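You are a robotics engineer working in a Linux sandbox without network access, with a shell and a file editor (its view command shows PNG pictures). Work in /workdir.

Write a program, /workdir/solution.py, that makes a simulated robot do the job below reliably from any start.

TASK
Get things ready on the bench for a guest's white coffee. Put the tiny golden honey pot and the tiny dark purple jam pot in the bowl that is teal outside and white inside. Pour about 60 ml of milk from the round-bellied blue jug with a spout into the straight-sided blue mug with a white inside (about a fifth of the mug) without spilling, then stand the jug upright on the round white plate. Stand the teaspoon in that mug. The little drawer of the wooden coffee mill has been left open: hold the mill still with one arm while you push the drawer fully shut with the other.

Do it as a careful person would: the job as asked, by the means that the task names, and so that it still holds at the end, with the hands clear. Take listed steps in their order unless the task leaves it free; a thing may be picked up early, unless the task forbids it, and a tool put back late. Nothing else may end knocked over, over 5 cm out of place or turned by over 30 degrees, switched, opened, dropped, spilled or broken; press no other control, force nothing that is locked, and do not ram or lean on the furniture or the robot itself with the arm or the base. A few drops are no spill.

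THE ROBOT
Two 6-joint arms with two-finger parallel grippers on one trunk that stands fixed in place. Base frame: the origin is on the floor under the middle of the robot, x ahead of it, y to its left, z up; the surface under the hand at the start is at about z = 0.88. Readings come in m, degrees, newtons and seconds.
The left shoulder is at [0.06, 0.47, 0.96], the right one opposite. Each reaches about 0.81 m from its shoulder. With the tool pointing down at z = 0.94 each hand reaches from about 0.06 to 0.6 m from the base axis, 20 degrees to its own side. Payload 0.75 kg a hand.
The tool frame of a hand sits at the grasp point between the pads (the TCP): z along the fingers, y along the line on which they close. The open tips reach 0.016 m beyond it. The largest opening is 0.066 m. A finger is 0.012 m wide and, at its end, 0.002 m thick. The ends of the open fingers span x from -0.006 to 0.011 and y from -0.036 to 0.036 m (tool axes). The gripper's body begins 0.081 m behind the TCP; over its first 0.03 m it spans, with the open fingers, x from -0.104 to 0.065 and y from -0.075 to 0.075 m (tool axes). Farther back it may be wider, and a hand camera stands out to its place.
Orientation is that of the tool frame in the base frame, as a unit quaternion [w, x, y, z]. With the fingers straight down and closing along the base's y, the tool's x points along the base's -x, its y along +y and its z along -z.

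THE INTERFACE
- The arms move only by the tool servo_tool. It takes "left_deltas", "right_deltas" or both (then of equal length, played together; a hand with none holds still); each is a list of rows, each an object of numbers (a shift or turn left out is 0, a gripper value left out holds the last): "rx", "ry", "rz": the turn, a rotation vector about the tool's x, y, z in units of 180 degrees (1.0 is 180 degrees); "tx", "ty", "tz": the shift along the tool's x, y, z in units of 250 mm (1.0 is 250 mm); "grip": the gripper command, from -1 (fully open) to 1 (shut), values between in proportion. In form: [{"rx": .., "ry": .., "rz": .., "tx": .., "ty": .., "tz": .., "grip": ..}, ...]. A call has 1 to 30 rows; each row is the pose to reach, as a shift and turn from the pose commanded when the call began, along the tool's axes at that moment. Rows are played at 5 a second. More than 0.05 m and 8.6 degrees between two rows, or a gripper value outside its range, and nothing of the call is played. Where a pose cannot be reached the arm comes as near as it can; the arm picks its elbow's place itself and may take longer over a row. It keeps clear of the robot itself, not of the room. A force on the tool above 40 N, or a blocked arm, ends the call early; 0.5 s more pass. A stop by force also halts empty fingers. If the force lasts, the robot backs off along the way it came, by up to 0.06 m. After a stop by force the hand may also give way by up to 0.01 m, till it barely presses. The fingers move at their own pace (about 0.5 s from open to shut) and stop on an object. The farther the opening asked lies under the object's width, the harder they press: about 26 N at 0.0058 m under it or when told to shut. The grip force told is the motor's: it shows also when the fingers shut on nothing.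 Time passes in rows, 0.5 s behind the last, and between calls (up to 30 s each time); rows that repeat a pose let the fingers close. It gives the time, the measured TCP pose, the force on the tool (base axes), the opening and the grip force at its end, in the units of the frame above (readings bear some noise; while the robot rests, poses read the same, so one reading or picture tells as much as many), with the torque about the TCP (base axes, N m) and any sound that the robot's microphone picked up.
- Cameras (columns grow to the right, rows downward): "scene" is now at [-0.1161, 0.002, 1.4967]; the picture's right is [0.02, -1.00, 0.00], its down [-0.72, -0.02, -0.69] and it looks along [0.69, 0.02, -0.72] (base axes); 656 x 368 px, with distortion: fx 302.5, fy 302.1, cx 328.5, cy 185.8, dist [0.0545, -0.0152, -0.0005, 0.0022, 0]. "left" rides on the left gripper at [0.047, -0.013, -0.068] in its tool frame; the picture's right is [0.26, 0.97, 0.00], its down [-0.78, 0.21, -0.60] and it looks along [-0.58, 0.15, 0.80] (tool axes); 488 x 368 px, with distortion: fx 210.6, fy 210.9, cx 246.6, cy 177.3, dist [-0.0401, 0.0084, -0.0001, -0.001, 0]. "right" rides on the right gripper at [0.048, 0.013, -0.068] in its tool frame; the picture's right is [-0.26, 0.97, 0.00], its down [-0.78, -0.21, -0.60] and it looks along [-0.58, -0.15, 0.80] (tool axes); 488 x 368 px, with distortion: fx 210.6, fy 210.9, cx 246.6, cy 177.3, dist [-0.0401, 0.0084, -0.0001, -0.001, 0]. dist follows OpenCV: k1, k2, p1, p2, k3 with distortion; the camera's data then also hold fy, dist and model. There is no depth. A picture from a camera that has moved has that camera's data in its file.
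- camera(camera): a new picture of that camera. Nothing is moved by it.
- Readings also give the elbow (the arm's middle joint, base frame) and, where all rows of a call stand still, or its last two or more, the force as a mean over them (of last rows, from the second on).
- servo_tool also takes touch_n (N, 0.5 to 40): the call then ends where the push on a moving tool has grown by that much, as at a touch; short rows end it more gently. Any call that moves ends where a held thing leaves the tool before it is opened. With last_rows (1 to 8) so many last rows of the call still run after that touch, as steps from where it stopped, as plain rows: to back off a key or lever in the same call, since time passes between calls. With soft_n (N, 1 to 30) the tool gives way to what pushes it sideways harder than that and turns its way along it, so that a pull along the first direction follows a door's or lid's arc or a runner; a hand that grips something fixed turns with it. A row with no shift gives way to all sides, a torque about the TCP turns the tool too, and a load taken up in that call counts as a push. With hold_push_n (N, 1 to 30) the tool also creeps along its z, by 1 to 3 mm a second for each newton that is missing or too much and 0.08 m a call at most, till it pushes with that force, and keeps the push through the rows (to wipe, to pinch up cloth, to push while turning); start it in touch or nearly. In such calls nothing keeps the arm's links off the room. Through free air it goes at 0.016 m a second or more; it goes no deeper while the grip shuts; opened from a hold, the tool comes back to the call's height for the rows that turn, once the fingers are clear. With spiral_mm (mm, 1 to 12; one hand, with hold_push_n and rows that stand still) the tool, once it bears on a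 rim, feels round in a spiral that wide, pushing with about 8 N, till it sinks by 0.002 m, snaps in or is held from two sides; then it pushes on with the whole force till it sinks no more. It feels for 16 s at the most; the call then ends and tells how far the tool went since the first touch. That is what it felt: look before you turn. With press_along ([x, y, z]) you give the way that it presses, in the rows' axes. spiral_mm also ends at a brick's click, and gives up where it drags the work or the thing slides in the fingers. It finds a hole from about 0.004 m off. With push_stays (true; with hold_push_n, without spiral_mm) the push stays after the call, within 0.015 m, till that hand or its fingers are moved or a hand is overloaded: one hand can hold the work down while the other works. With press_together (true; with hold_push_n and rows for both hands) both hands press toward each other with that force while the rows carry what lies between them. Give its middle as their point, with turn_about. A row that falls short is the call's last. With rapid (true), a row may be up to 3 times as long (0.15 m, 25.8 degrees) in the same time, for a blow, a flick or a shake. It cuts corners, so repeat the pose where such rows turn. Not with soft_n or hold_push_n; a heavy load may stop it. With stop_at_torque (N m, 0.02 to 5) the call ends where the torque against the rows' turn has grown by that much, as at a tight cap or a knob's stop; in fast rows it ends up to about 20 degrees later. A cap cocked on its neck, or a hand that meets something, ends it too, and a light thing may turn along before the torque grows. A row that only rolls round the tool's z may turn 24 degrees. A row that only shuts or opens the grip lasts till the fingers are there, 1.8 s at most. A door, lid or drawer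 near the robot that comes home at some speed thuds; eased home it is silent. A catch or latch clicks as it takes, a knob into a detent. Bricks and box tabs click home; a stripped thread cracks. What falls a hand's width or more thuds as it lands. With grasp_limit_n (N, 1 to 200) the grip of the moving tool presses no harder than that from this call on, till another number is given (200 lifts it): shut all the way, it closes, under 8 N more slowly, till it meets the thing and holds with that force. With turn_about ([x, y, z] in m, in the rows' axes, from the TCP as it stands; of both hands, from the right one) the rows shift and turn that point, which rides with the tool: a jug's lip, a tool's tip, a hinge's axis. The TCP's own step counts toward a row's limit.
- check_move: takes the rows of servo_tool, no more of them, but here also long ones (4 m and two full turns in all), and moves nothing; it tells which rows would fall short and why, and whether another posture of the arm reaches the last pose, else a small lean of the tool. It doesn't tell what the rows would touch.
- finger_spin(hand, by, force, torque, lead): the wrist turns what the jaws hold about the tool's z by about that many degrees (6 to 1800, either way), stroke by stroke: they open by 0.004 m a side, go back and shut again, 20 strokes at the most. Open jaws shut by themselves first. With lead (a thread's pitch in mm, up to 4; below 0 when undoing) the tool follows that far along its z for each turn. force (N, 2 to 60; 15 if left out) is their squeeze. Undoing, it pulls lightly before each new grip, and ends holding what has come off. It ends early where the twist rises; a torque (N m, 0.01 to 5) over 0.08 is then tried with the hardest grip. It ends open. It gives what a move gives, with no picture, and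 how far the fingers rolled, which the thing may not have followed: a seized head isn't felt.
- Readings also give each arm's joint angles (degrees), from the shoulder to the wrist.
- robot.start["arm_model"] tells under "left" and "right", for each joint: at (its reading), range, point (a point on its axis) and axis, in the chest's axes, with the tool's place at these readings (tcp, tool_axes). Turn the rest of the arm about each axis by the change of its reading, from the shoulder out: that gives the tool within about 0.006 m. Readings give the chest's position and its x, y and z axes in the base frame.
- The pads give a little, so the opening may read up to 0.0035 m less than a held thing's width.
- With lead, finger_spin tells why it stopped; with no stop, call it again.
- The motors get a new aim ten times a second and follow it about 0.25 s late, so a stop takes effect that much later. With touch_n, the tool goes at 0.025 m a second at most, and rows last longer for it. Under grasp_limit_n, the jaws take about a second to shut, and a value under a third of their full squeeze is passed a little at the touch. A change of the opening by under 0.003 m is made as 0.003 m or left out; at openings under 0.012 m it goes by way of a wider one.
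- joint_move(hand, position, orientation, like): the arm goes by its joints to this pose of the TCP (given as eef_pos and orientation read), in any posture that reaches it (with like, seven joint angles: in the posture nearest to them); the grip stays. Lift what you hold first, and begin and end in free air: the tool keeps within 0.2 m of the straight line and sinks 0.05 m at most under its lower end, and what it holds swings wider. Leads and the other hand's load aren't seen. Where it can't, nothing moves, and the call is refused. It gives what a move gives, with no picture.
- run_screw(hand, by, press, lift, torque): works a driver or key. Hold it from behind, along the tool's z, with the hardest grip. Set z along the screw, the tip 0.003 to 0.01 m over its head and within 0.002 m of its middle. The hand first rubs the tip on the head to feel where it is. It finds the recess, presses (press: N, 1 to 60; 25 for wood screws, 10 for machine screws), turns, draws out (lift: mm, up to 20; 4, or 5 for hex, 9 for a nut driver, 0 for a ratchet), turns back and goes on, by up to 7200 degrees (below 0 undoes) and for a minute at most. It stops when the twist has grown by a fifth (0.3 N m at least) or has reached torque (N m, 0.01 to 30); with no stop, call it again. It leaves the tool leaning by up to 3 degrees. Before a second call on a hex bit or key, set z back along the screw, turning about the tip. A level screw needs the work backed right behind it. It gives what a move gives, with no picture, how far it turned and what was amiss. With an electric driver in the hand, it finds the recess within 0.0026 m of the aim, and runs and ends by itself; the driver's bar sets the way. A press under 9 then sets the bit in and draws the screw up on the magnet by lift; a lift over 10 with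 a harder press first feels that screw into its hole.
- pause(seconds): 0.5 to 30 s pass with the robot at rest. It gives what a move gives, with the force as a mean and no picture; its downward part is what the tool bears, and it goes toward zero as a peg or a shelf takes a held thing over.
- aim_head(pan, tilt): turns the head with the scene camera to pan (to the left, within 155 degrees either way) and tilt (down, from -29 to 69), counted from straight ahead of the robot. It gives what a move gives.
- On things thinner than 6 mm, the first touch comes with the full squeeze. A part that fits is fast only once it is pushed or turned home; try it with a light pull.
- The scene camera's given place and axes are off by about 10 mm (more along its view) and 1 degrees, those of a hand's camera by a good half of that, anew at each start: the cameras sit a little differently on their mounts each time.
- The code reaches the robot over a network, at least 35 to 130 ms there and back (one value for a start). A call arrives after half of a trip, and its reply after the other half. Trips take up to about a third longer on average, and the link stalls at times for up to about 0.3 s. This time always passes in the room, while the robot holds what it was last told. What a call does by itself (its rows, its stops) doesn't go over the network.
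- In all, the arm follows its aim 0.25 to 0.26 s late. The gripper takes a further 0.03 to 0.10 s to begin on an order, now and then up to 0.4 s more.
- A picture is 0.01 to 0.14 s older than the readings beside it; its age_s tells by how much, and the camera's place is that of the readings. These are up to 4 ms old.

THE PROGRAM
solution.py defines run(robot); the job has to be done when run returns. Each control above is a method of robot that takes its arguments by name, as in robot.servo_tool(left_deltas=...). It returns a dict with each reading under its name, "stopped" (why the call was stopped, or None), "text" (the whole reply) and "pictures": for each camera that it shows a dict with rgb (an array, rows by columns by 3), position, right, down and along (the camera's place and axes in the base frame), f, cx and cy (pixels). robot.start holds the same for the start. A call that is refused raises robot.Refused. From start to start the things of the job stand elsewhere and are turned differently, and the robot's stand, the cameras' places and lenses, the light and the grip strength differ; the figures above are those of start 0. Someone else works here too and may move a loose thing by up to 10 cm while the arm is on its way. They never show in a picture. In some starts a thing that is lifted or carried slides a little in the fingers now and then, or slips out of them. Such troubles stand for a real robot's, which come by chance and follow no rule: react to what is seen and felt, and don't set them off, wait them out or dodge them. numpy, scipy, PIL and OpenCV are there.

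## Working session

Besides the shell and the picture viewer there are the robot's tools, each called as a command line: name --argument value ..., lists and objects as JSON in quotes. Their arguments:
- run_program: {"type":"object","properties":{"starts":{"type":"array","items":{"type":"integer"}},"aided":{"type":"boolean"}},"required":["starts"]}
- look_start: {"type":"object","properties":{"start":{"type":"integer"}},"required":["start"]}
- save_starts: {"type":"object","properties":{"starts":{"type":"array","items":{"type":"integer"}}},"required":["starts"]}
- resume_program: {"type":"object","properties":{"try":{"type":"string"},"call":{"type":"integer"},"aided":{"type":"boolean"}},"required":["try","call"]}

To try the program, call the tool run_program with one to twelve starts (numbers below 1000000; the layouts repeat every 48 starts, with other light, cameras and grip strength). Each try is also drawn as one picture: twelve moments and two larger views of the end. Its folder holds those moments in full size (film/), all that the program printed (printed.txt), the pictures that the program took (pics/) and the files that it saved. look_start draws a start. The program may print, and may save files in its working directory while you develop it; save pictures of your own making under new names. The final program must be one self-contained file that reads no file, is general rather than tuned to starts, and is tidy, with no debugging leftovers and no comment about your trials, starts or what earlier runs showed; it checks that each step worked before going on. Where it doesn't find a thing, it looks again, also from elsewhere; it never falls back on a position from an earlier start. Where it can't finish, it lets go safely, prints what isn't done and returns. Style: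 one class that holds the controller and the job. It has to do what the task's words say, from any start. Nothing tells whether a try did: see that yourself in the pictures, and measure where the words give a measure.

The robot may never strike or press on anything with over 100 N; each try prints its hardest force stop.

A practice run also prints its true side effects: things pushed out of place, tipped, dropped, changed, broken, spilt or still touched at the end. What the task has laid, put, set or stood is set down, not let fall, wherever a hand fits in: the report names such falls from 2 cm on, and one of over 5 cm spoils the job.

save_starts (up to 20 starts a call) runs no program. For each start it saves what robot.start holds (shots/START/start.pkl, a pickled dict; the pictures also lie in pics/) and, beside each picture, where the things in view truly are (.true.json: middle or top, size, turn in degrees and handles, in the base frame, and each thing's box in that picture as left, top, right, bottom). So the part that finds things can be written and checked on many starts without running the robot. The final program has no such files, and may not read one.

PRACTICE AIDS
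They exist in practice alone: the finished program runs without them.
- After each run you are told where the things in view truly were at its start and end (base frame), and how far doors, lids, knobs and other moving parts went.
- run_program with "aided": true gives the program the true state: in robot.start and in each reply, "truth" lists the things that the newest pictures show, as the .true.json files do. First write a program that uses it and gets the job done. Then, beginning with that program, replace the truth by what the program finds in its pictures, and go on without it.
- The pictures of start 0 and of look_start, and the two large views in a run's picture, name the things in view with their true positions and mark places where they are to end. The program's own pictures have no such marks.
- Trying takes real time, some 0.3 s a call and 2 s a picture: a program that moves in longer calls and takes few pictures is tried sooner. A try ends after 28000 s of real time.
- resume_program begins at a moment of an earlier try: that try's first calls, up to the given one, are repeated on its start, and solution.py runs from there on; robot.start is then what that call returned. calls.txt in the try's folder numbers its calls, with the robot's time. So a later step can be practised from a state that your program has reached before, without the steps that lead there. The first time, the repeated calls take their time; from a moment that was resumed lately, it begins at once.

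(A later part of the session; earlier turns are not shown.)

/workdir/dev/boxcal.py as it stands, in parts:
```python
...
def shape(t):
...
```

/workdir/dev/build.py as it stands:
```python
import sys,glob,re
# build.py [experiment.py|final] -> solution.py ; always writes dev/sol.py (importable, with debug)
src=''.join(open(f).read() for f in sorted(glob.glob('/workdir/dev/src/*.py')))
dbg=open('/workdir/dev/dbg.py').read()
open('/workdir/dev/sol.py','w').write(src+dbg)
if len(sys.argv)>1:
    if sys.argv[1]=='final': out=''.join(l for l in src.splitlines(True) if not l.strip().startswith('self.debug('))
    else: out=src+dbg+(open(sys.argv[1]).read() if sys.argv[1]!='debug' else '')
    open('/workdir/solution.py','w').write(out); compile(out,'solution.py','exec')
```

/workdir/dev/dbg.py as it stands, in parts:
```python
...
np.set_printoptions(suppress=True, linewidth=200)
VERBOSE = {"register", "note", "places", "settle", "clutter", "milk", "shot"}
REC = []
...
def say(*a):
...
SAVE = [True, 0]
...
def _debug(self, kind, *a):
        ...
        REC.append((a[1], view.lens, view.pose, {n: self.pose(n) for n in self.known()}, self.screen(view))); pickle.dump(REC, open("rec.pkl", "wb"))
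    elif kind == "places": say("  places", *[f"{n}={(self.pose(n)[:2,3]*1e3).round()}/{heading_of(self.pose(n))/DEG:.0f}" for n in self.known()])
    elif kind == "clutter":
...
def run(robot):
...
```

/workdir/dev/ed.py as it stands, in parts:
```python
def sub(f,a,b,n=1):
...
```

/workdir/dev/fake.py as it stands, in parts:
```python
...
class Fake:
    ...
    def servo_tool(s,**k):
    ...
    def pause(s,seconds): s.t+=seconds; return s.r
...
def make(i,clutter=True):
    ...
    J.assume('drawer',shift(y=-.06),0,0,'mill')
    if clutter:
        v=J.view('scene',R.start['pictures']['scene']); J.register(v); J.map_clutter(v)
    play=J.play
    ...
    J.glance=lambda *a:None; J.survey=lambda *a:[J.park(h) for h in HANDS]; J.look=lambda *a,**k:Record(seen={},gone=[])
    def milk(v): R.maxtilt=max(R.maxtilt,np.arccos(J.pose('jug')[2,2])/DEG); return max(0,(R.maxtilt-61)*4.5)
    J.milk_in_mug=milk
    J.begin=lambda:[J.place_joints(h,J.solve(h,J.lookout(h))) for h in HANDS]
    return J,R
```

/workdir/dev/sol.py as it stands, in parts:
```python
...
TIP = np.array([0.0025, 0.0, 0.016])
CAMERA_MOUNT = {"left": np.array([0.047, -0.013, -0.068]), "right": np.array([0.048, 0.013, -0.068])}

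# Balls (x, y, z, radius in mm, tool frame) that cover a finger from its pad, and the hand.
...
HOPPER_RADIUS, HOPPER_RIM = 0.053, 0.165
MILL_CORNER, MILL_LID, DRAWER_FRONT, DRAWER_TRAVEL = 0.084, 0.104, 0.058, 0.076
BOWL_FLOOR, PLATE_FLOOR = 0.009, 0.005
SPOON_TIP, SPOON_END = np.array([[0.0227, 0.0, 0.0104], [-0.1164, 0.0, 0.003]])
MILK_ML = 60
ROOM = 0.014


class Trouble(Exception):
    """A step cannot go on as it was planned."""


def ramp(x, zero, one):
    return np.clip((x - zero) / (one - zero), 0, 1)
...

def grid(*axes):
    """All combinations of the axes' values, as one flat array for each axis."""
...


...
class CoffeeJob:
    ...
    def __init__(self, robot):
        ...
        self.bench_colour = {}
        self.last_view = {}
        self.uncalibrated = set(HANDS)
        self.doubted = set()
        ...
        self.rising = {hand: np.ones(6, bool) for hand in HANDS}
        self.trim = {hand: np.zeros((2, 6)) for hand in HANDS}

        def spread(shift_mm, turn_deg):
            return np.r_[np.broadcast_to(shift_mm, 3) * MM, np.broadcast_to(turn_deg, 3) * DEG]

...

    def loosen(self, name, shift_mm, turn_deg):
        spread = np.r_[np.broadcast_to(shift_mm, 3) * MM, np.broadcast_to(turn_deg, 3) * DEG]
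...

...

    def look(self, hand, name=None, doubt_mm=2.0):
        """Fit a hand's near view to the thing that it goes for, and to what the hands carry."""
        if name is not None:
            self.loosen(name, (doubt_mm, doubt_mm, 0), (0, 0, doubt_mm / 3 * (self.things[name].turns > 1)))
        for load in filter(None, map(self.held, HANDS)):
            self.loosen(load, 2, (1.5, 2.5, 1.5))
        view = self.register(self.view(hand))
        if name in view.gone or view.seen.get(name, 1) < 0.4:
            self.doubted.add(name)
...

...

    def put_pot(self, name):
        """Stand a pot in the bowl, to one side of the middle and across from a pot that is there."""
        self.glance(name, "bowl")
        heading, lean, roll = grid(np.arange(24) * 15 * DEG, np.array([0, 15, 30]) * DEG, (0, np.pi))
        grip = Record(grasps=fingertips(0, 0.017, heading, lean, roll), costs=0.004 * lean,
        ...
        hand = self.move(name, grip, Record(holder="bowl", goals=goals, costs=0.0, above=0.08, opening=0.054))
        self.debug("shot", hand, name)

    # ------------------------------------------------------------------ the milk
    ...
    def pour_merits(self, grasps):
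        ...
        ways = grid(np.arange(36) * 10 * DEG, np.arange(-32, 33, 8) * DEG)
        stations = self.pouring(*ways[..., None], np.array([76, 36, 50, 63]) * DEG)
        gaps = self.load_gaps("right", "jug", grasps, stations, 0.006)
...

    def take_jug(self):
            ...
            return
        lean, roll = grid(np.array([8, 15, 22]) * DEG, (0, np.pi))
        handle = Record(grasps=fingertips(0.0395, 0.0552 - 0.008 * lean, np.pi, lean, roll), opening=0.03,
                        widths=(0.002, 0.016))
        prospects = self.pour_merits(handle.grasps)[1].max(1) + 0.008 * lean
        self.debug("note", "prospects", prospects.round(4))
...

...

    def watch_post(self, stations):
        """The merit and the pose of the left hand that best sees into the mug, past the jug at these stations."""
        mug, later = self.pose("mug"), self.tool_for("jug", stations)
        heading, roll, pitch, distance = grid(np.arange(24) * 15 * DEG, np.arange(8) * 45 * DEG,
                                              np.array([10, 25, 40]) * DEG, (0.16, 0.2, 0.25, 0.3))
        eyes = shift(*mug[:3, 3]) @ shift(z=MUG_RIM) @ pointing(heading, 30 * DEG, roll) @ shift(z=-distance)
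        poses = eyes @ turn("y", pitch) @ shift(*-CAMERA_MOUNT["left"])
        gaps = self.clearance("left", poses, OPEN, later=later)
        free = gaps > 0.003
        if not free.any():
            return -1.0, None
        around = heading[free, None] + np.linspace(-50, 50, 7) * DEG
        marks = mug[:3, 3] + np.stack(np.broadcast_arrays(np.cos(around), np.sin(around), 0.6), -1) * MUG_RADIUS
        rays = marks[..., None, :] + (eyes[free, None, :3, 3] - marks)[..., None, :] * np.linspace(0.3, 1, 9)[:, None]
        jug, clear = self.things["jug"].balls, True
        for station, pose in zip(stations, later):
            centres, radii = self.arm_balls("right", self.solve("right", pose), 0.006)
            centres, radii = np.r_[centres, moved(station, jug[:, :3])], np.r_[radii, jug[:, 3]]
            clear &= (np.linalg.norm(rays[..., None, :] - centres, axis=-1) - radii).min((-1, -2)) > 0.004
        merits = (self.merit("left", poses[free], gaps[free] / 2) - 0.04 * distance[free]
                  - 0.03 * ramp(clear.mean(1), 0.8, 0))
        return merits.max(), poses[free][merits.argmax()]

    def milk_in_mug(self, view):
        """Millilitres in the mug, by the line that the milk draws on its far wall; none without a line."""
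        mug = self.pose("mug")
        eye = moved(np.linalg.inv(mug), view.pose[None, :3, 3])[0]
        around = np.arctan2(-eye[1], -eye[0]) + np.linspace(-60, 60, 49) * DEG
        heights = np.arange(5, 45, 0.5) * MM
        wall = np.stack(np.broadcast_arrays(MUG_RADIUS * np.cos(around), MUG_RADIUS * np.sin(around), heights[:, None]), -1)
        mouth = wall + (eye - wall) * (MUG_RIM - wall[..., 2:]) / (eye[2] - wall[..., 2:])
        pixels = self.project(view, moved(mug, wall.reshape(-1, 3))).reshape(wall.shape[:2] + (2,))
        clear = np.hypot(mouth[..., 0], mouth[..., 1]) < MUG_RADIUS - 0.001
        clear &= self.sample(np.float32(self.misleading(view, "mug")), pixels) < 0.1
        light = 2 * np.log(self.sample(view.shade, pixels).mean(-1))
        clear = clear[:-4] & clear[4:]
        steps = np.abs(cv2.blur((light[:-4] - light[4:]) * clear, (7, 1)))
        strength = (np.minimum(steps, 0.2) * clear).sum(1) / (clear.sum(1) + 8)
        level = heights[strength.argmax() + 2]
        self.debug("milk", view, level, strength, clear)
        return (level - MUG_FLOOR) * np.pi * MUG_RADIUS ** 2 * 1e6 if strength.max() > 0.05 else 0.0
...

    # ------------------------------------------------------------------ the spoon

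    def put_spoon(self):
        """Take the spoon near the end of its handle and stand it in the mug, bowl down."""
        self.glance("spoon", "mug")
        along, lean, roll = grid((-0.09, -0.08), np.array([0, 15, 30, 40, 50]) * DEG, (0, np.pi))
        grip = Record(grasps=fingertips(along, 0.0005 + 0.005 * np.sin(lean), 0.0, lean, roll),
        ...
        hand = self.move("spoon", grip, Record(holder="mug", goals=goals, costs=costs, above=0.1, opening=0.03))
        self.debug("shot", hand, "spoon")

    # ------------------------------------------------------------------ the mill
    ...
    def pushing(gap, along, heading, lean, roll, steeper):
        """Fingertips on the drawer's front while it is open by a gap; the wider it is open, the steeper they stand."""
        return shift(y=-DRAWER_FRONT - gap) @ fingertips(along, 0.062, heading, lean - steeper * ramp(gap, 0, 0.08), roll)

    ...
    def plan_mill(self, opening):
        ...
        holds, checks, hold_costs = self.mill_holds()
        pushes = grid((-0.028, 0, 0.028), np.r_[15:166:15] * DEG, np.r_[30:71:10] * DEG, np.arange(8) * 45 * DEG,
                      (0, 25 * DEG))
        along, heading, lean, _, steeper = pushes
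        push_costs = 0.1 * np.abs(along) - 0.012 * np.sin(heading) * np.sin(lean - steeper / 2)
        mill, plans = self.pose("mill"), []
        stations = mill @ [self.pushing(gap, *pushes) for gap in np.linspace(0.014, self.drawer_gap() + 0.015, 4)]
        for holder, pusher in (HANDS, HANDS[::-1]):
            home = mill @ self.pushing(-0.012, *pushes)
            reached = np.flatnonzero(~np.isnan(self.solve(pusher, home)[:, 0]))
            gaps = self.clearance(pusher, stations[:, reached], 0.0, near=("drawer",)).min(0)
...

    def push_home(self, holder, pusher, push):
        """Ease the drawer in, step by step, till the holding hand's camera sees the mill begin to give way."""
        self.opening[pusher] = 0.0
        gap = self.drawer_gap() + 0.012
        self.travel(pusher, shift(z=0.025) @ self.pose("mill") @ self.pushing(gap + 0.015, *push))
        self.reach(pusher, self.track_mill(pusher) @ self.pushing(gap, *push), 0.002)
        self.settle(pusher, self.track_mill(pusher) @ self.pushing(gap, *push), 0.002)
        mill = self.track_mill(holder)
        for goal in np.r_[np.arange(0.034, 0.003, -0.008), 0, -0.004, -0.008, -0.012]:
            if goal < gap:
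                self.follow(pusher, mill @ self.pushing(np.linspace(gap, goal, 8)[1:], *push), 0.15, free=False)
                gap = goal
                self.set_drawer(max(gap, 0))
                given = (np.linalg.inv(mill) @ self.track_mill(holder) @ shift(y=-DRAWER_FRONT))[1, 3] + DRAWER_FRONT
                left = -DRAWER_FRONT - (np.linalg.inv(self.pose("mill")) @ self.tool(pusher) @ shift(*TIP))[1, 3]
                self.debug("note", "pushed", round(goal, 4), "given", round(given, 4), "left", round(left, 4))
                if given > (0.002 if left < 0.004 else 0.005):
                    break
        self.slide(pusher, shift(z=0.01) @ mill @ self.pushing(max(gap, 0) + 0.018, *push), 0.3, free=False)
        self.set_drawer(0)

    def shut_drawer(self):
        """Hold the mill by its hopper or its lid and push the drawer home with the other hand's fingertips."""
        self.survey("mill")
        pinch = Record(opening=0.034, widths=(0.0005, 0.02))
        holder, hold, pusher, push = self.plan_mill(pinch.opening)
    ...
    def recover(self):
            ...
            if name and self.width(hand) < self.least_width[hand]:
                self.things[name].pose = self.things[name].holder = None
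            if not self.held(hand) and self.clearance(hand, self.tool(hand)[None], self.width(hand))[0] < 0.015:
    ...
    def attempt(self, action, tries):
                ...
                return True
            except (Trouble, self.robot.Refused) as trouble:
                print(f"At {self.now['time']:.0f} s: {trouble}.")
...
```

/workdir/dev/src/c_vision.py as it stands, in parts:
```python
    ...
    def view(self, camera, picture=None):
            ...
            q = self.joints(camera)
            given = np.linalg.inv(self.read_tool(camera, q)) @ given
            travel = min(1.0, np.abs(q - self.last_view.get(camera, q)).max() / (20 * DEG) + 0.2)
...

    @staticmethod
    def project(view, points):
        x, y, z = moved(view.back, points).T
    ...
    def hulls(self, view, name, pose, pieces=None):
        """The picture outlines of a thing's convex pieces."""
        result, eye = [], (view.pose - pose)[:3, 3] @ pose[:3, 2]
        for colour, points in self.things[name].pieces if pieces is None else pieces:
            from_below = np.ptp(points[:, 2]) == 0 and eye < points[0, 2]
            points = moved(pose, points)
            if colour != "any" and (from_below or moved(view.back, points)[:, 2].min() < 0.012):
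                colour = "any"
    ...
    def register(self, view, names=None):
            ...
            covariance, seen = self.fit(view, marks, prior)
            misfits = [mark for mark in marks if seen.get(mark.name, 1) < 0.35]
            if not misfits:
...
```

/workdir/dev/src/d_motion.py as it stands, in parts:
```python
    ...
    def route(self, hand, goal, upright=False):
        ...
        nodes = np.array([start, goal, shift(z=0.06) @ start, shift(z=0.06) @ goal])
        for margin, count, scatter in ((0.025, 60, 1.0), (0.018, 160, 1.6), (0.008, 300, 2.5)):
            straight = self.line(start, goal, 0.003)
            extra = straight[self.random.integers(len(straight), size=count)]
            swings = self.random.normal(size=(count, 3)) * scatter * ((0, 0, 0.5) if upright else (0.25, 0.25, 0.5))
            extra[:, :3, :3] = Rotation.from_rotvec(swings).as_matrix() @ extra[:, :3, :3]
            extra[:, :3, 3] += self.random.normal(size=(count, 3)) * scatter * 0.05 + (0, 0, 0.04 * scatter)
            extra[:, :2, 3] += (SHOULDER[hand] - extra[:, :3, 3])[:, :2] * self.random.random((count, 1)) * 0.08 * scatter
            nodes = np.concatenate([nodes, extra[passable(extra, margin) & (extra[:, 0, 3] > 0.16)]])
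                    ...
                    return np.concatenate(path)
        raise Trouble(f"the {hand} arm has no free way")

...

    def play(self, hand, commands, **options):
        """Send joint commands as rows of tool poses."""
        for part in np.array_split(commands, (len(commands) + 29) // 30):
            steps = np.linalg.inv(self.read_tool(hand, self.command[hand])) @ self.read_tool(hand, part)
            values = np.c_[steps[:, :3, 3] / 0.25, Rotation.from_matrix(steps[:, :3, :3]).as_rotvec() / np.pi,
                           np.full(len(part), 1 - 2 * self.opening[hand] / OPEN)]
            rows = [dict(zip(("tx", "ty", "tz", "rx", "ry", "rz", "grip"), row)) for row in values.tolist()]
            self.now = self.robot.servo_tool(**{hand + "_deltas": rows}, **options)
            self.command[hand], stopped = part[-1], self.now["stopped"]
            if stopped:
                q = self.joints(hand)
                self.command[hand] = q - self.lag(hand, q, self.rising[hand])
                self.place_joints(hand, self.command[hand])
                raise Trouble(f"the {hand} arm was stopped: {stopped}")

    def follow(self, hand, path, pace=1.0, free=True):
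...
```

```bash
cd /workdir/dev
cp -r src src_old_015; cat > p1.py <<'E'
from ed import sub
A,B,C,D,H,F=['src/'+f+'.py' for f in('a_head','b_state','c_vision','d_motion','e_handling','f_job')]
sub(A,'''CAMERA_MOUNT = {"left": np.array([0.047, -0.013, -0.068]), "right": np.array([0.048, 0.013, -0.068])}\n''','')
sub(A,'0.084, 0.104, 0.058, 0.076','0.084, 0.104, 0.063, 0.076')
sub(A,'MILK_ML = 60\n','MILK_ML = 60\nREST_TILT = 36 * DEG\n')
sub(A,'''class Trouble(Exception):
    """A step cannot go on as it was planned."""


''','')
sub(A,'''def grid(*axes):''','''def tilt_of(pose):
    return np.arccos(np.clip(pose[2, 2], -1, 1))


def grid(*axes):''')
sub(B,'''        self.last_view = {}\n''','''        self.mount = {}\n        self.last_view = {}\n''')
sub(B,'''        self.trim = {hand: np.zeros((2, 6)) for hand in HANDS}\n''','''        self.trim = {hand: np.zeros((2, 6)) for hand in HANDS}\n        self.poured = Record(ml=0.0, tilt=45 * DEG)\n''')
sub(C,'given = np.linalg.inv(self.read_tool(camera, q)) @ given','given = self.mount[camera] = np.linalg.inv(self.read_tool(camera, q)) @ given')
sub(C,'(view.pose - pose)[:3, 3] @ pose[:3, 2]','(view.pose - pose)[:3, 3] @ pose[:3, :3]')
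sub(C,'from_below = np.ptp(points[:, 2]) == 0 and eye < points[0, 2]','edge_on = np.ptp(points[:, 2]) == 0 and eye[2] - points[0, 2] < 0.2 * np.hypot(*eye[:2])')
sub(C,'''if colour != "any" and (from_below or moved(view.back, points)[:, 2].min() < 0.012):''','''if edge_on or moved(view.back, points)[:, 2].min() < 0.012:''')
sub(C,'seen.get(mark.name, 1) < 0.35]','seen.get(mark.name, 1) < np.clip(1 - mark.score, 0.2, 0.35)]')
sub(H,'if name in view.gone or view.seen.get(name, 1) < 0.4:','if name in view.gone:')

# motion
sub(D,'''            extra = straight[self.random.integers(len(straight), size=count)]
            swings = self.random.normal(size=(count, 3)) * scatter * ((0, 0, 0.5) if upright else (0.25, 0.25, 0.5))
''','''            picks = self.random.integers(len(straight), size=count)
            extra = straight[picks]
            swings = self.random.normal(size=(count, 3)) * scatter * ((0, 0, 0.5) if upright else (0.25, 0.25, 0.5))
            swings[:, 2] += 2 * np.pi * picks / len(straight) * self.random.choice((-1, 0, 0, 1), count) * (scatter > 1)
''')
sub(D,'((0.025, 60, 1.0), (0.018, 160, 1.6), (0.008, 300, 2.5))','((0.025, 60, 1.0), (0.022, 240, 1.3), (0.016, 240, 1.8), (0.008, 400, 2.5))')
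sub(D,'''    def play(self, hand, commands, **options):
        """Send joint commands as rows of tool poses."""
        for part in np.array_split(commands, (len(commands) + 29) // 30):
            steps = np.linalg.inv(self.read_tool(hand, self.command[hand])) @ self.read_tool(hand, part)
            values = np.c_[steps[:, :3, 3] / 0.25, Rotation.from_matrix(steps[:, :3, :3]).as_rotvec() / np.pi,
                           np.full(len(part), 1 - 2 * self.opening[hand] / OPEN)]
            rows = [dict(zip(("tx", "ty", "tz", "rx", "ry", "rz", "grip"), row)) for row in values.tolist()]
            self.now = self.robot.servo_tool(**{hand + "_deltas": rows}, **options)
            self.command[hand], stopped = part[-1], self.now["stopped"]
            if stopped:
                q = self.joints(hand)
                self.command[hand] = q - self.lag(hand, q, self.rising[hand])
                self.place_joints(hand, self.command[hand])
                raise Trouble(f"the {hand} arm was stopped: {stopped}")
''','''    def play(self, hand, commands):
        """Send joint commands as rows of tool poses.

        The friction of a stretched arm reads as a large force; after such a stop the rest goes at half the pace.
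        """
        stops = 0
        while len(commands):
            part, commands = commands[:30], commands[30:]
            steps = np.linalg.inv(self.read_tool(hand, self.command[hand])) @ self.read_tool(hand, part)
            values = np.c_[steps[:, :3, 3] / 0.25, Rotation.from_matrix(steps[:, :3, :3]).as_rotvec() / np.pi,
                           np.full(len(part), 1 - 2 * self.opening[hand] / OPEN)]
            rows = [dict(zip(("tx", "ty", "tz", "rx", "ry", "rz", "grip"), row)) for row in values.tolist()]
            self.now = self.robot.servo_tool(**{hand + "_deltas": rows})
            self.command[hand], stopped = part[-1], self.now["stopped"]
            if stopped:
                q, stops = self.joints(hand), stops + 1
                self.place_joints(hand, q - self.lag(hand, q, self.rising[hand]))
                if "force" not in stopped or q[2] > 48 * DEG or stops > 2:
                    raise Trouble(f"the {hand} arm was stopped: {stopped}")
                nearest = np.abs(part - self.command[hand]).max(1).argmin()
                rest = np.r_[self.command[hand][None], part[nearest:], commands]
                commands = np.stack([(rest[:-1] + rest[1:]) / 2, rest[1:]], 1).reshape(-1, 6)
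''')

# checks
sub(F,'''        self.debug("shot", hand, name)
''','''        if self.lettering(self.look(hand, "bowl"), name) < 0.06:
            self.forget(name)
            raise Trouble(f"the {name} is not in the bowl")
''')
sub(F,'''    def put_pot(self, name):''','''    def lettering(self, view, name):
        """The share of dark marks where a pot's lid should be; the bare bowl has none."""
        lid = self.project(view, moved(self.pose(name), ring(0.017, 0.041)))
        inside = (self.paint([Record(pixels=lid)], view.size) >= 0) & ~self.screen(view)
        size = int(0.4 * np.ptp(lid, axis=0).max()) | 1
        marks = cv2.morphologyEx(2 * np.log(view.shade[..., 2]), cv2.MORPH_BLACKHAT, np.ones((size, size))) > 0.25
        self.debug("check", view, name, marks[inside].sum() / (inside.sum() + 1))
        return marks[inside].sum() / (inside.sum() + 1)

    def put_pot(self, name):''')
sub(B,'''    def loosen(self,''','''    def forget(self, name):
        self.things[name].pose = self.things[name].holder = None

    def loosen(self,''')
sub(F,'                self.things[name].pose = self.things[name].holder = None','                self.forget(name)')
sub(F,'np.array([76, 36, 50, 63]) * DEG','np.array([78, 36, 50, 64]) * DEG')
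sub(F,'np.array([8, 15, 22]) * DEG','np.array([17, 22, 26]) * DEG')
sub(F,'.max(1) + 0.008 * lean','.max(1) - 0.02 * np.abs(lean - 22 * DEG)')
s=open(F).read()
i,j=s.index('    def watch_post('),s.index('    # ------------------------------------------------------------------ the spoon')
s=s[:i]+'''    def watch_post(self, stations):
        """The merit and pose of the left hand that keeps off the jug's stations and sees past the first into the mug."""
        mug, later = self.pose("mug")[:3, 3], self.tool_for("jug", stations)
        heading, roll, pitch, distance = grid(np.arange(24) * 15 * DEG, np.arange(8) * 45 * DEG,
                                              np.array([-25, -10, 5]) * DEG, (0.16, 0.2, 0.25, 0.3))
        eyes = (shift(*mug) @ shift(z=MUG_RIM) @ pointing(heading, 30 * DEG, roll) @ shift(z=-distance)
                @ turn("x", pitch))
        poses = eyes @ np.linalg.inv(self.mount["left"])
        gaps = self.clearance("left", poses, OPEN, later=later)
        free = gaps > 0.003
        if not free.any():
            return -1.0, None
        around = heading[free, None] + np.linspace(-50, 50, 7) * DEG
        marks = mug + np.stack(np.broadcast_arrays(np.cos(around), np.sin(around), 0.6), -1) * MUG_RADIUS
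        rays = marks[..., None, :] + (eyes[free, None, :3, 3] - marks)[..., None, :] * np.linspace(0.3, 1, 9)[:, None]
        jug = self.things["jug"].balls
        centres, radii = self.arm_balls("right", self.solve("right", later[0]), 0.006)
        centres, radii = np.r_[centres, moved(stations[0], jug[:, :3])], np.r_[radii, jug[:, 3]]
        clear = (np.linalg.norm(rays[..., None, :] - centres, axis=-1) - radii).min((-1, -2)) > 0.004
        x, y, z = (np.linalg.inv(eyes[free]) @ stations[0] @ shift(z=0.06))[:, :3, 3].T
        jug_aside = ramp(np.hypot(0.5 * x, y + 0.35 * z) / z, 0.35, 0.7)
        merits = (self.merit("left", poses[free], gaps[free] / 2) - 0.04 * distance[free] - 0.006 * jug_aside
                  - 0.03 * ramp(clear.mean(1), 0.9, 0))
        return merits.max(), poses[free][merits.argmax()]

    def plan_pour(self):
        """The way to pour with the jug as it is held, and the left hand's post for watching."""
        ways, merits = self.pour_merits(np.linalg.inv(self.own_pose("jug"))[None])
        plans = []
        for i in np.argsort(-merits[0])[:16]:
            if merits[0, i] > -0.5:
                merit, post = self.watch_post(self.pouring(*ways[i], np.array([36, 56, 76]) * DEG))
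                plans.append((merits[0, i] + merit, ways[i], post))
        merit, way, post = max(plans, key=lambda plan: plan[0], default=(-1, None, None))
        if merit < -0.5:
            raise Trouble("there is no room to pour")
        self.debug("note", "pour plan", round(merit, 4), way / DEG, post[:3, 3].round(3))
        return way, post

    def mug_wall(self, view, heights, span):
        """The log colours of the mug's far inner wall, by height (rows) and way round, and where they are in sight."""
        mug = self.pose("mug")
        eye = moved(np.linalg.inv(mug), view.pose[None, :3, 3])[0]
        around = np.arctan2(-eye[1], -eye[0]) + np.arange(-span, span + DEG, 2.5 * DEG)
        wall = np.stack(np.broadcast_arrays(MUG_RADIUS * np.cos(around), MUG_RADIUS * np.sin(around), heights[:, None]), -1)
        mouth = wall + (eye - wall) * (MUG_RIM - wall[..., 2:]) / (eye[2] - wall[..., 2:])
        pixels = self.project(view, moved(mug, wall.reshape(-1, 3))).reshape(wall.shape[:2] + (2,))
        clear = np.hypot(mouth[..., 0], mouth[..., 1]) < MUG_RADIUS - 0.001
        clear &= self.sample(np.float32(~self.misleading(view, "mug")), pixels) > 0.9
        return 2 * np.log(self.sample(view.shade, pixels) + 1e-3), clear

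    def milk_in_mug(self, view, least, most):
        """Millilitres in the mug, between two bounds, by the line that the milk draws on the wall; None without one."""
        heights = np.arange(5, 45, 0.5) * MM
        colours, clear = self.mug_wall(view, heights, 60 * DEG)
        clear = clear[:-4] & clear[4:]
        steps = np.abs(cv2.blur((colours[:-4] - colours[4:]).mean(-1) * clear, (7, 1)))
        strength = (np.minimum(steps, 0.2) * clear).sum(1) / (clear.sum(1) + 8)
        volumes = (heights[2:-2] - MUG_FLOOR) * np.pi * MUG_RADIUS ** 2 * 1e6
        self.debug("milk", view, heights[strength.argmax() + 2], strength, clear)
        strength[(volumes < least) | (volumes > most)] = 0
        return volumes[strength.argmax()] if strength.max() > 0.05 else None

    def tip_jug(self, way, tilt, pace):
        tilts = np.linspace(tilt_of(self.pose("jug")), tilt, 40)[1:]
        self.follow("right", self.tool_for("jug", self.pouring(*way, tilts)), pace)

    def pour_portion(self, way, tilt):
        """Tip the jug so far, let the milk run, tip it back and measure what the mug holds."""
        try:
            self.tip_jug(way, tilt, 0.4)
            self.now = self.robot.pause(seconds=2.5)
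            self.check_load("right")
            self.look("right")
            reached = tilt_of(self.pose("jug"))
        finally:
            self.tip_jug(way, REST_TILT, 0.6)
        self.now = self.robot.pause(seconds=1)
        before, degrees = self.poured.ml, max(reached - self.poured.tilt, 0) / DEG
        ml = self.milk_in_mug(self.look("left", "mug", 0.5, loads=False), before - 5, before + 7 * degrees + 20)
        if ml is None:
            ml = before + 4.5 * degrees * (before > 5)
        self.poured = Record(ml=max(ml, before), tilt=max(reached, self.poured.tilt))
        self.debug("note", "portion", round(tilt / DEG, 1), round(reached / DEG, 1), round(ml))

    def pour_milk(self):
        """Pour in portions, each tipped a little farther, while the left hand's camera sees the milk rise."""
        self.glance("jug", "mug")
        self.park("left")
        self.take_jug()
        way, post = self.plan_pour()
        self.travel("right", self.tool_for("jug", self.pouring(*way, REST_TILT)))
        self.look("right")
        self.travel("left", post)
        self.look("left", "mug", 8.0)
        self.settle("right", self.tool_for("jug", self.pouring(*way, REST_TILT)), 0.003)
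        tilts = np.arange(50, 92) * DEG
        for _ in range(9):
            gaps = self.clearance("right", self.tool_for("jug", self.pouring(*way, tilts)), 0.006, self.load("right"))
            limit = tilts[np.cumsum(gaps < -0.004) == 0].max(initial=0)
            if self.poured.ml > MILK_ML - 5 or self.poured.tilt > limit - 1.5 * DEG:
                break
            step = np.clip((MILK_ML + 1 - self.poured.ml) / 5.6, 1.2, 9) * DEG
            self.pour_portion(way, min(self.poured.tilt + step, limit))
        self.park("left")
        if self.poured.ml < MILK_ML - 10:
            raise Trouble(f"the mug holds only {self.poured.ml:.0f} ml")
        print(f"The mug holds about {self.poured.ml:.0f} ml of milk.")

    def put_jug(self):
        """Stand the jug on the plate."""
        self.glance("jug", "plate")
        self.take_jug()
        x, y, heading = grid((-0.015, 0, 0.015), (-0.015, 0, 0.015), np.arange(24) * 15 * DEG)
        self.set_down("jug", Record(holder="plate", goals=shift(x, y, PLATE_FLOOR) @ turn("z", heading),
                                    costs=0.15 * np.hypot(x, y), above=0.05, opening=0.03))
        self.loosen("jug", (4, 4, 0), 3)
        view = self.register(self.view("right"), ["plate", "jug"])
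        self.debug("note", "jug on plate", (self.own_pose("jug")[:3, 3] / MM).round(), round(tilt_of(self.pose("jug")) / DEG))
        if "jug" in view.gone or tilt_of(self.pose("jug")) > 15 * DEG:
            self.forget("jug")
            raise Trouble("the jug does not stand on the plate")

'''+s[j:]
open(F,'w').write(s)
sub(H,'''    def look(self, hand, name=None, doubt_mm=2.0):
        """Fit a hand's near view to the thing that it goes for, and to what the hands carry."""''','''    def look(self, hand, name=None, doubt_mm=2.0, loads=True):
        """Fit a hand's near view to the thing that it goes for, and with loads anew to what the hands carry."""''')
sub(H,'for load in filter(None, map(self.held, HANDS)):\n            self.loosen(load','for load in filter(None, map(self.held, HANDS * loads)):\n            self.loosen(load')
sub(F,'''    def put_spoon(self):''','''    def streak_in_mug(self, view):
        """How much darker than the white wall beside it something narrow in the mug is."""
        colours, clear = self.mug_wall(view, np.arange(30, 84) * MM, 90 * DEG)
        marks = cv2.morphologyEx(np.where(clear, colours[..., 2], np.float32(-9)), cv2.MORPH_BLACKHAT, np.ones((1, 19)))
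        self.debug("check", view, "spoon", np.sort((marks * clear).max(1))[-4])
        return np.sort((marks * clear).max(1))[-4]

    def put_spoon(self):''')
sub(F,'''        self.debug("shot", hand, "spoon")
''','''        if self.streak_in_mug(self.look(hand, "mug")) < 0.25:
            self.park(hand)
            if self.streak_in_mug(self.register(self.view("scene"))) < 0.17:
                self.forget("spoon")
                raise Trouble("the spoon is not in the mug")
''')

# mill
sub(F,'fingertips(along, 0.062, heading','fingertips(along, 0.061, heading')
sub(F,'''        pushes = grid((-0.028, 0, 0.028), np.r_[15:166:15] * DEG, np.r_[30:71:10] * DEG, np.arange(8) * 45 * DEG,
                      (0, 25 * DEG))
        along, heading, lean, _, steeper = pushes
        push_costs = 0.1 * np.abs(along) - 0.012 * np.sin(heading) * np.sin(lean - steeper / 2)
        mill, plans = self.pose("mill"), []
        stations = mill @ [self.pushing(gap, *pushes) for gap in np.linspace(0.014, self.drawer_gap() + 0.015, 4)]
        for holder, pusher in (HANDS, HANDS[::-1]):
            home = mill @ self.pushing(-0.012, *pushes)
''','''        pushes, push_costs = self.drawer_pushes()
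        mill, plans = self.pose("mill"), []
        stations = mill @ ([self.pushing(gap, *pushes) for gap in np.linspace(0.009, self.drawer_gap() + 0.01, 4)]
                           + [self.before_push(pushes)])
        for holder, pusher in (HANDS, HANDS[::-1]):
            home = mill @ self.pushing(-0.008, *pushes)
''')
sub(F,'''    @staticmethod
    def mill_holds():''','''    def before_push(self, push):
        return shift(z=0.02) @ self.pushing(self.drawer_gap() + 0.02, *push)

    def drawer_pushes(self):
        """Ways for shut fingers to bear on the drawer's front and pass over its handle, and their costs."""
        pushes = grid((-0.029, 0, 0.029), np.r_[15:166:15] * DEG, np.r_[40:81:10] * DEG, np.arange(8) * 45 * DEG,
                      (0, 25 * DEG))
        along, heading, lean, roll, steeper = pushes
        balls = np.r_[FINGER_BALLS[1:], FINGER_BALLS[1:] * (1, -1, 1, 1)]
        poses = self.pose("mill") @ self.pushing(self.drawer_gap(), along, heading, lean, roll, 0)
        gaps = (self.distance(moved(poses, balls[:, :3]), ["drawer"], clutter=False) - balls[:, 3]).min(1)
        costs = (0.1 * np.abs(along) - 0.008 * np.sin(heading) * np.sin(lean - steeper / 2)
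                 + 0.014 * ramp(gaps, 0.008, 0))
        return pushes[:, gaps > 0], costs[gaps > 0]

    @staticmethod
    def mill_holds():''')
s=open(F).read()
i,j=s.index('    def push_home('),s.index('    def shut_drawer(')
s=s[:i]+'''    def push_home(self, holder, pusher, push):
        """Ease the drawer in, step by step, till it holds the fingers back or the mill begins to give way."""
        self.opening[pusher] = 0.0
        gap = self.drawer_gap() + 0.008
        self.travel(pusher, self.pose("mill") @ self.before_push(push), 0.004)
        self.reach(pusher, self.track_mill(pusher) @ self.pushing(gap, *push), 0.002)
        self.settle(pusher, self.track_mill(pusher) @ self.pushing(gap, *push), 0.002)
        mill = self.track_mill(holder)
        for goal in np.array([45, 28, 19, 12, 6, 3, 0, -2.5, -5, -8]) * MM:
            if goal < gap:
                self.follow(pusher, mill @ self.pushing(np.linspace(gap, goal, 8)[1:], *push),
                            0.15 if goal > 0.02 else 0.05, free=goal > 0.015)
                gap = goal
                self.set_drawer(max(gap, 0))
                front = self.track_mill(holder) @ shift(y=-DRAWER_FRONT)
                given = (np.linalg.inv(mill) @ front)[1, 3] + DRAWER_FRONT
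                ahead = -(np.linalg.inv(front) @ self.tool(pusher) @ shift(*TIP))[1, 3]
                self.debug("note", "pushed", round(goal, 4), "given", round(given, 4), "ahead", round(ahead, 4), "z", round((self.tool(pusher) @ shift(*TIP))[2, 3] - BENCH, 4))
                if given > 0.004 or (ahead < 0.005 and (given > 0.0015 or ahead - goal > 0.006)):
                    break
        self.set_drawer(0)
        self.slide(pusher, shift(z=0.007) @ mill @ self.pushing(gap + 0.005, *push), 0.1, free=False)
        self.slide(pusher, shift(z=0.014) @ mill @ self.pushing(max(gap, 0) + 0.018, *push), 0.3, free=False)

'''+s[j:]
open(F,'w').write(s)
sub('dbg.py','''    elif kind == "places":''','''    elif kind == "check":
        say(f"  CHECK [{SAVE[1]}] {a[1]} {a[2]:.3f}"); view = a[0]
        REC.append((a[1], view.lens, view.pose, {n: self.pose(n) for n in self.known()}, self.screen(view))); pickle.dump(REC, open("rec.pkl", "wb"))
    elif kind == "places":''')
sub('dbg.py','"milk", "shot"}','"milk", "shot", "check"}')
import re,glob
for f in glob.glob('src/*.py'):
    s=open(f).read().replace('raise Trouble(','raise RuntimeError(').replace('except (Trouble, self.robot.Refused)','except (RuntimeError, self.robot.Refused)'); open(f,'w').write(s)
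sub('fake.py','''    def milk(v): R.maxtilt=max(R.maxtilt,np.arccos(J.pose('jug')[2,2])/DEG); return max(0,(R.maxtilt-61)*4.5)
    J.milk_in_mug=milk
''','''    def pause(seconds): R.t+=seconds; R.maxtilt=max(R.maxtilt,tilt_of(J.pose('jug'))/DEG); return R.r
    R.pause=pause; J.milk_in_mug=lambda *a:max(0,(R.maxtilt-61)*4.2)
    J.lettering=J.streak_in_mug=lambda *a:1; J.view=lambda *a:None; J.register=lambda *a:Record(seen={},gone=[])
''')
sub('fake.py','''    if clutter:
''','''    J.mount={h:np.linalg.inv(J.read_tool(h,J.joints(h)))@np.r_[np.array([R.start['pictures'][h][k] for k in('right','down','along','position')]).T,[[0,0,0,1]]] for h in HANDS}
    if clutter:
''')
E
python3 p1.py && python3 build.py && export OMP_NUM_THREADS=1 && python3 t_job.py 0 v
```

```text
 t=4 STEP put the honey pot in the bowl
 t=4 choose honey left 0.0197 [ 0.  0. -1.] [-1.  0. -0.]
 t=9.4 gripped honey 0.04 0.0
 t=16.2 set down honey [-19.   0.   7.] [-0. -0.  1.]
 t=18.8 STEP put the jam pot in the bowl
 t=18.8 choose jam left 0.0183 [-0.  0. -1.] [-1.  0.  0.]
 t=23.8 gripped jam 0.04 0.0
 t=31.0 set down jam [25. -0.  7.] [ 0. -0.  1.]
 t=33.6 STEP pour the milk
 t=36.6 prospects [0.011  0.0113 0.0129 0.013  0.0115 0.0116]
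 t=36.6 choose jug left 0.0507 [ 0.09  0.   -1.  ] [1.   0.   0.09]
 t=42.4 gripped jug 0.059 0.0
 t=51.2 set down jug [261.8  71.2 878. ] [ 0. -0.  1.]
 t=59.0 handle grasps [0.0063 0.0073 0.0126 0.0116 0.0112 0.0102]
 t=65.0 gripped jug 0.006 0.1
 t=66.2 pour plan 0.0108 [330.  -8.] [0.397 0.004 1.101]
 t=82.1 portion 54.0 54.0 0
 t=90.6 portion 63.0 63.0 8
 t=100.1 portion 72.0 72.0 46
 t=110.0 portion 74.6 74.6 57
The mug holds about 57 ml of milk.
 t=115.4 STEP stand the jug on the plate
 t=121.4 set down jug [-0.  0.  3.] [0. 0. 1.]
 t=124.0 jug on plate [-0.  0.  3.] 0
 t=124.0 STEP stand the teaspoon in the mug
 t=124.0 choose spoon left 0.0392 [ 0.64  0.   -0.77] [-0.77  0.   -0.64]
 t=130.0 gripped spoon 0.006 0.0
 t=141.8 set down spoon [ 7.9 -7.4 30.8] [-0.66  0.71 -0.26]
 t=144.4 STEP shut the mill's drawer
 t=154.8 mill plan 0.0266 left [[0.253, 0.5, -0.828], [-0.054, -0.006, 0.167]] 0.0 [105.  50. 180.   0.]
 t=160.4 gripped mill 0.01 0.0
 t=167.8 pushed 0.045 given -0.0 ahead 0.045 z 0.061
 t=169.0 pushed 0.028 given -0.0 ahead 0.028 z 0.061
 t=171.0 pushed 0.019 given -0.0 ahead 0.019 z 0.061
 t=172.8 pushed 0.012 given -0.0 ahead 0.012 z 0.061
 t=174.0 pushed 0.006 given -0.0 ahead 0.006 z 0.061
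 t=175.0 pushed 0.003 given -0.0 ahead 0.003 z 0.061
 t=176.0 pushed 0.0 given -0.0 ahead -0.0 z 0.061
 t=177.0 pushed -0.0025 given -0.0 ahead -0.0025 z 0.061
 t=178.0 pushed -0.005 given -0.0 ahead -0.005 z 0.061
 t=179.0 pushed -0.008 given -0.0 ahead -0.008 z 0.061
 t=192.6 drawer gap -0.0
All done.
0 t=193 cpu=3 q3=34 J l 0.0108 [330.  -8. S l M 0.0266 le 
```

```bash
cd /workdir/dev; cat > p2.py <<'E'
from ed import sub
A,B,C,D,H,F=['src/'+f+'.py' for f in('a_head','b_state','c_vision','d_motion','e_handling','f_job')]
sub(F,'''        self.glance(name, "bowl")
''','''        if self.things[name].holder == "bowl":
            return
        self.glance(name, "bowl")
''')
sub(F,'self.lettering(self.look(hand, "bowl"), name)','self.lettering(self.look(hand), name)')
sub(F,'''        self.glance("jug", "plate")
''','''        if self.things["jug"].holder == "plate":
            return
        self.glance("jug", "plate")
''')
sub(F,'''        self.glance("spoon", "mug")
''','''        if self.things["spoon"].holder == "mug":
            return
        self.glance("spoon", "mug")
''')
sub(F,'self.streak_in_mug(self.look(hand, "mug"))','self.streak_in_mug(self.look(hand))')
E
python3 p2.py && python3 build.py && export OMP_NUM_THREADS=1 && (python3 t_job.py $(seq 0 23) > j1.txt 2>&1 & python3 t_job.py $(seq 24 47) > j2.txt 2>&1; wait); cat j1.txt j2.txt | cut -c1-200
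```

```text
0 t=193 cpu=3 q3=34 J l 0.0108 [330.  -8. S l M 0.0266 le 
1 t=173 cpu=3 q3=38 J  0.007 [140.  24. S l M 0.0264 le 
2 t=163 cpu=2 q3=46 J  0.0077 [320. -16. S r M 0.0273 le 
3 t=190 cpu=4 q3=34 J r 0.0114 [340.   0. S l M 0.0239 le 
4 t=179 cpu=2 q3=32 J  0.0073 [330.   0. S l M 0.0253 le 
5 t=193 cpu=3 q3=44 J l 0.0071 [320. -16. S l M 0.0269 le 
6 t=190 cpu=3 q3=44 J r 0.0056 [320. -16. S r M 0.0269 le 
7 t=209 cpu=3 q3=32 J l 0.0023 [310. -32. S r M 0.0249 le  the left arm has no free way 
8 t=189 cpu=4 q3=40 J l 0.0122 [160.   8. S l M 0.0221 le 
9 t=186 cpu=3 q3=46 J r 0.0095 [330.   0. S r M 0.0277 le 
10 t=169 cpu=2 q3=31 J  0.0061 [320. -24. S l M 0.02 left 
11 t=201 cpu=3 q3=32 J l 0.0073 [330.   0. S l M 0.0287 le 
12 t=195 cpu=3 q3=32 J l 0.0078 [310. -16. S l M 0.0264 le 
13 t=161 cpu=2 q3=38 J  0.0013 [350.   0. S r M 0.0237 ri 
14 t=190 cpu=2 q3=48 J r 0.0062 [20.  0. S r M 0.0205 le 
15 t=182 cpu=3 q3=49 J r 0.0099 [350.  -8. S r M 0.0271 le 
16 t=171 cpu=3 q3=39 J  0.0122 [160.   8. S l M 0.0267 le 
17 t=167 cpu=3 q3=49 J  0.0127 [150.   8. S r M 0.0257 le 
18 t=192 cpu=2 q3=24 J  -0.0006 [310. -32. S l M 0.0248 le 
19 t=169 cpu=3 q3=43 J  0.0016 [150.   0. S l M 0.0254 le 
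20 t=197 cpu=3 q3=38 J l 0.008 [310. -16. S l M 0.0267 le 
21 t=191 cpu=3 q3=31 J r 0.0102 [350.   0. S l M 0.0287 le 
22 t=173 cpu=3 q3=45 J l 0.0086 [310. -16. S r M 0.02 righ 
23 t=193 cpu=3 q3=35 J l 0.0084 [310. -16. S l M 0.0217 le 
24 t=192 cpu=3 q3=41 J r 0.0112 [350.   0. S l M 0.0288 le 
25 t=186 cpu=2 q3=51 J l 0.0123 [160.   8. S r M 0.0204 ri 
26 t=173 cpu=3 q3=41 J r 0.0118 [340.   0. S r M 0.02 righ 
27 t=191 cpu=3 q3=31 J l 0.0058 [310. -24. S l M 0.0264 le 
28 t=190 cpu=4 q3=35 J r 0.0102 [350.   0. S l M 0.0287 le 
29 t=198 cpu=2 q3=42 J l 0.0026 [310. -32. S l M 0.0248 le 
30 t=187 cpu=3 q3=37 J l 0.0096 [350.  -8. S l M 0.0211 le 
31 t=192 cpu=4 q3=34 J l 0.0123 [160.   8. S l M 0.0274 le 
32 t=161 cpu=3 q3=40 J  0.0102 [330.  -8. S r M 0.0255 le 
33 t=176 cpu=3 q3=48 J  0.0047 [30.  0. S r M 0.0277 le 
34 t=179 cpu=3 q3=42 J  0.0126 [160.   8. S l M 0.0266 le 
35 t=170 cpu=2 q3=40 J  0.0102 [330.  -8. S l M 0.0226 le 
36 t=197 cpu=2 q3=44 J l 0.0071 [320. -16. S l M 0.0269 le 
37 t=194 cpu=2 q3=40 J l 0.0123 [160.   8. S l M 0.0186 ri 
38 t=195 cpu=3 q3=44 J l 0.0074 [320. -16. S l M 0.0269 le 
39 t=190 cpu=3 q3=41 J r 0.0114 [10.  0. S l M 0.0288 le 
40 t=189 cpu=3 q3=43 J r 0.011 [330.   0. S l M 0.0288 le 
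41 t=191 cpu=3 q3=37 J l 0.0074 [150.  24. S l M 0.0286 le 
42 t=168 cpu=1 q3=44 J  0.0076 [320. -16. S l M 0.0197 ri 
43 t=187 cpu=3 q3=38 J l 0.0104 [320. -16. S l M 0.0249 le 
44 t=168 cpu=2 q3=31 J  0.0096 [330. -24. S l M 0.0196 le 
45 t=171 cpu=3 q3=40 J  -0.002 [330.   0. S r M 0.0276 le 
46 t=195 cpu=3 q3=39 J l 0.0073 [320. -16. S l M 0.0269 le 
47 t=186 cpu=2 q3=44 J l 0.0051 [310. -24. S l M 0.0184 ri 
```

```bash
cd /workdir/dev; export OMP_NUM_THREADS=1; cat > t_r.py <<'E'
from fake import *
import sys
sol.VERBOSE.clear(); sol.SAVE[0]=False
J,R=make(int(sys.argv[1])); route=J.route
def r2(hand,goal,upright=False):
    try: return route(hand,goal,upright)
    except RuntimeError:
        s=J.tool(hand); L=J.load(hand); print(hand,s[:3,3].round(3),goal[:3,3].round(3),(J.solve(hand,np.array([s,goal]))/DEG).round(),J.clearance(hand,np.array([s,goal]),J.width(hand),L))
        for dz in(.01,.02,.04,.06): print(dz,J.clearance(hand,shift(z=dz)@np.array([s,goal]),J.width(hand),L).round(4))
        print({n:J.pose(n)[:2,3].round(3) for n in J.known()}); raise
J.route=r2; J.run()
E
python3 t_r.py 7
```

```text
left [0.398 0.024 0.998] [0.411 0.001 1.008] [[ -65.   41.   45.   35.   91.   94.]
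 [ -42.   45.   37.  -34.   90. -105.]] [-0.001       0.02020511]
0.01 [0.009  0.0168]
0.02 [0.0122 0.0126]
0.04 [ 0.0164 -1.    ]
0.06 [ 0.0051 -1.    ]
{'plate': array([ 0.51, -0.31]), 'bowl': array([0.474, 0.439]), 'mug': array([ 0.53, -0.13]), 'jug': array([0.406, 0.028]), 'mill': array([0.6 , 0.06]), 'drawer': array([0.54, 0.06]), 'honey': array([0.487, 0.426]), 'jam': array([0.456, 0.457]), 'spoon': array([ 0.42 , -0.197])}
At 51 s: the left arm has no free way.
The mug holds about 57 ml of milk.
All done.
```

```bash
cd /workdir/dev; export OMP_NUM_THREADS=1; cat > t_r.py <<'E'
from fake import *
import sys,io,contextlib
sol.VERBOSE.clear(); sol.SAVE[0]=False
cnt=[0]; dj=sol.dijkstra
def d2(*a,**k): cnt[0]+=1; return dj(*a,**k)
sol.dijkstra=d2
for i in map(int,sys.argv[1:]):
    J,R=make(i); route=J.route; out=[]
    def r2(hand,goal,upright=False):
        res=[]; P=None
        for s in range(8):
            cnt[0]=0; t=time.process_time()
            try: P=route(hand,goal,upright); res.append((cnt[0],len(P),round(time.process_time()-t,1)))
            except RuntimeError: res.append((cnt[0],'X',round(time.process_time()-t,1)))
            if s==0 and cnt[0]<40 and P is not None: return P
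        out.append((J.now['time'],hand,J.held(hand),res))
        if P is None: raise RuntimeError('no way')
        return P
    J.route=r2
    with contextlib.redirect_stdout(io.StringIO()): J.run()
    for o in out: print(i,*o)
E
python3 t_r.py 7 29 37 18 27 12 20
```

```text
7 50.8 left jug [(81, 'X', 0.3), (206, 94, 0.5), (124, 81, 0.2), (123, 91, 0.3), (92, 65, 0.2), (47, 85, 0.1), (26, 85, 0.1), (116, 74, 0.3)]
7 148.4 right spoon [(96, 86, 0.2), (14, 84, 0.0), (36, 76, 0.1), (95, 102, 0.1), (84, 80, 0.2), (125, 88, 0.2), (27, 75, 0.1), (19, 65, 0.1)]
18 25.4 left jam [(57, 64, 0.1), (18, 61, 0.1), (31, 62, 0.1), (23, 61, 0.1), (22, 68, 0.1), (46, 63, 0.1), (21, 65, 0.1), (11, 63, 0.0)]
12 145.4 left None [(88, 70, 0.1), (1, 62, 0.0), (22, 63, 0.0), (1, 56, 0.0), (2, 54, 0.0), (14, 57, 0.0), (1, 55, 0.0), (13, 58, 0.0)]
```

```bash
cd /workdir/dev; export OMP_NUM_THREADS=1; python3 - <<'E'
from ed import sub
sub('src/d_motion.py','''        for margin, count, scatter in ((0.025, 60, 1.0), (0.022, 240, 1.3), (0.016, 240, 1.8), (0.008, 400, 2.5)):''','''        for margin, count, scatter in ((0.025, 60, 1.0), (0.022, 300, 1.4), (0.018, 600, 1.8), (0.013, 800, 2.0),
                                       (0.008, 800, 2.5)):''')
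sub('src/d_motion.py','self.random.random((count, 1)) * 0.08 * scatter','self.random.random((count, 1)) * 0.1 * scatter')
E
python3 build.py debug; python3 t_r.py 7 29 37 18
```

```text
7 50.8 left jug [(318, 74, 1.2), (347, 70, 1.2), (355, 66, 1.6), (387, 73, 1.6), (394, 62, 1.5), (432, 73, 1.7), (320, 71, 1.3), (449, 75, 2.0)]
7 79.4 right jug [(49, 42, 0.2), (15, 35, 0.1), (45, 36, 0.2), (32, 44, 0.1), (18, 40, 0.1), (38, 44, 0.1), (17, 37, 0.1), (49, 39, 0.2)]
7 149.0 right spoon [(118, 92, 0.3), (57, 69, 0.1), (80, 78, 0.2), (33, 67, 0.1), (55, 69, 0.1), (32, 66, 0.1), (24, 69, 0.1), (48, 68, 0.1)]
18 25.4 left jam [(58, 61, 0.1), (34, 66, 0.1), (30, 64, 0.1), (13, 60, 0.1), (20, 61, 0.1), (26, 60, 0.1), (33, 63, 0.1), (26, 61, 0.1)]
```

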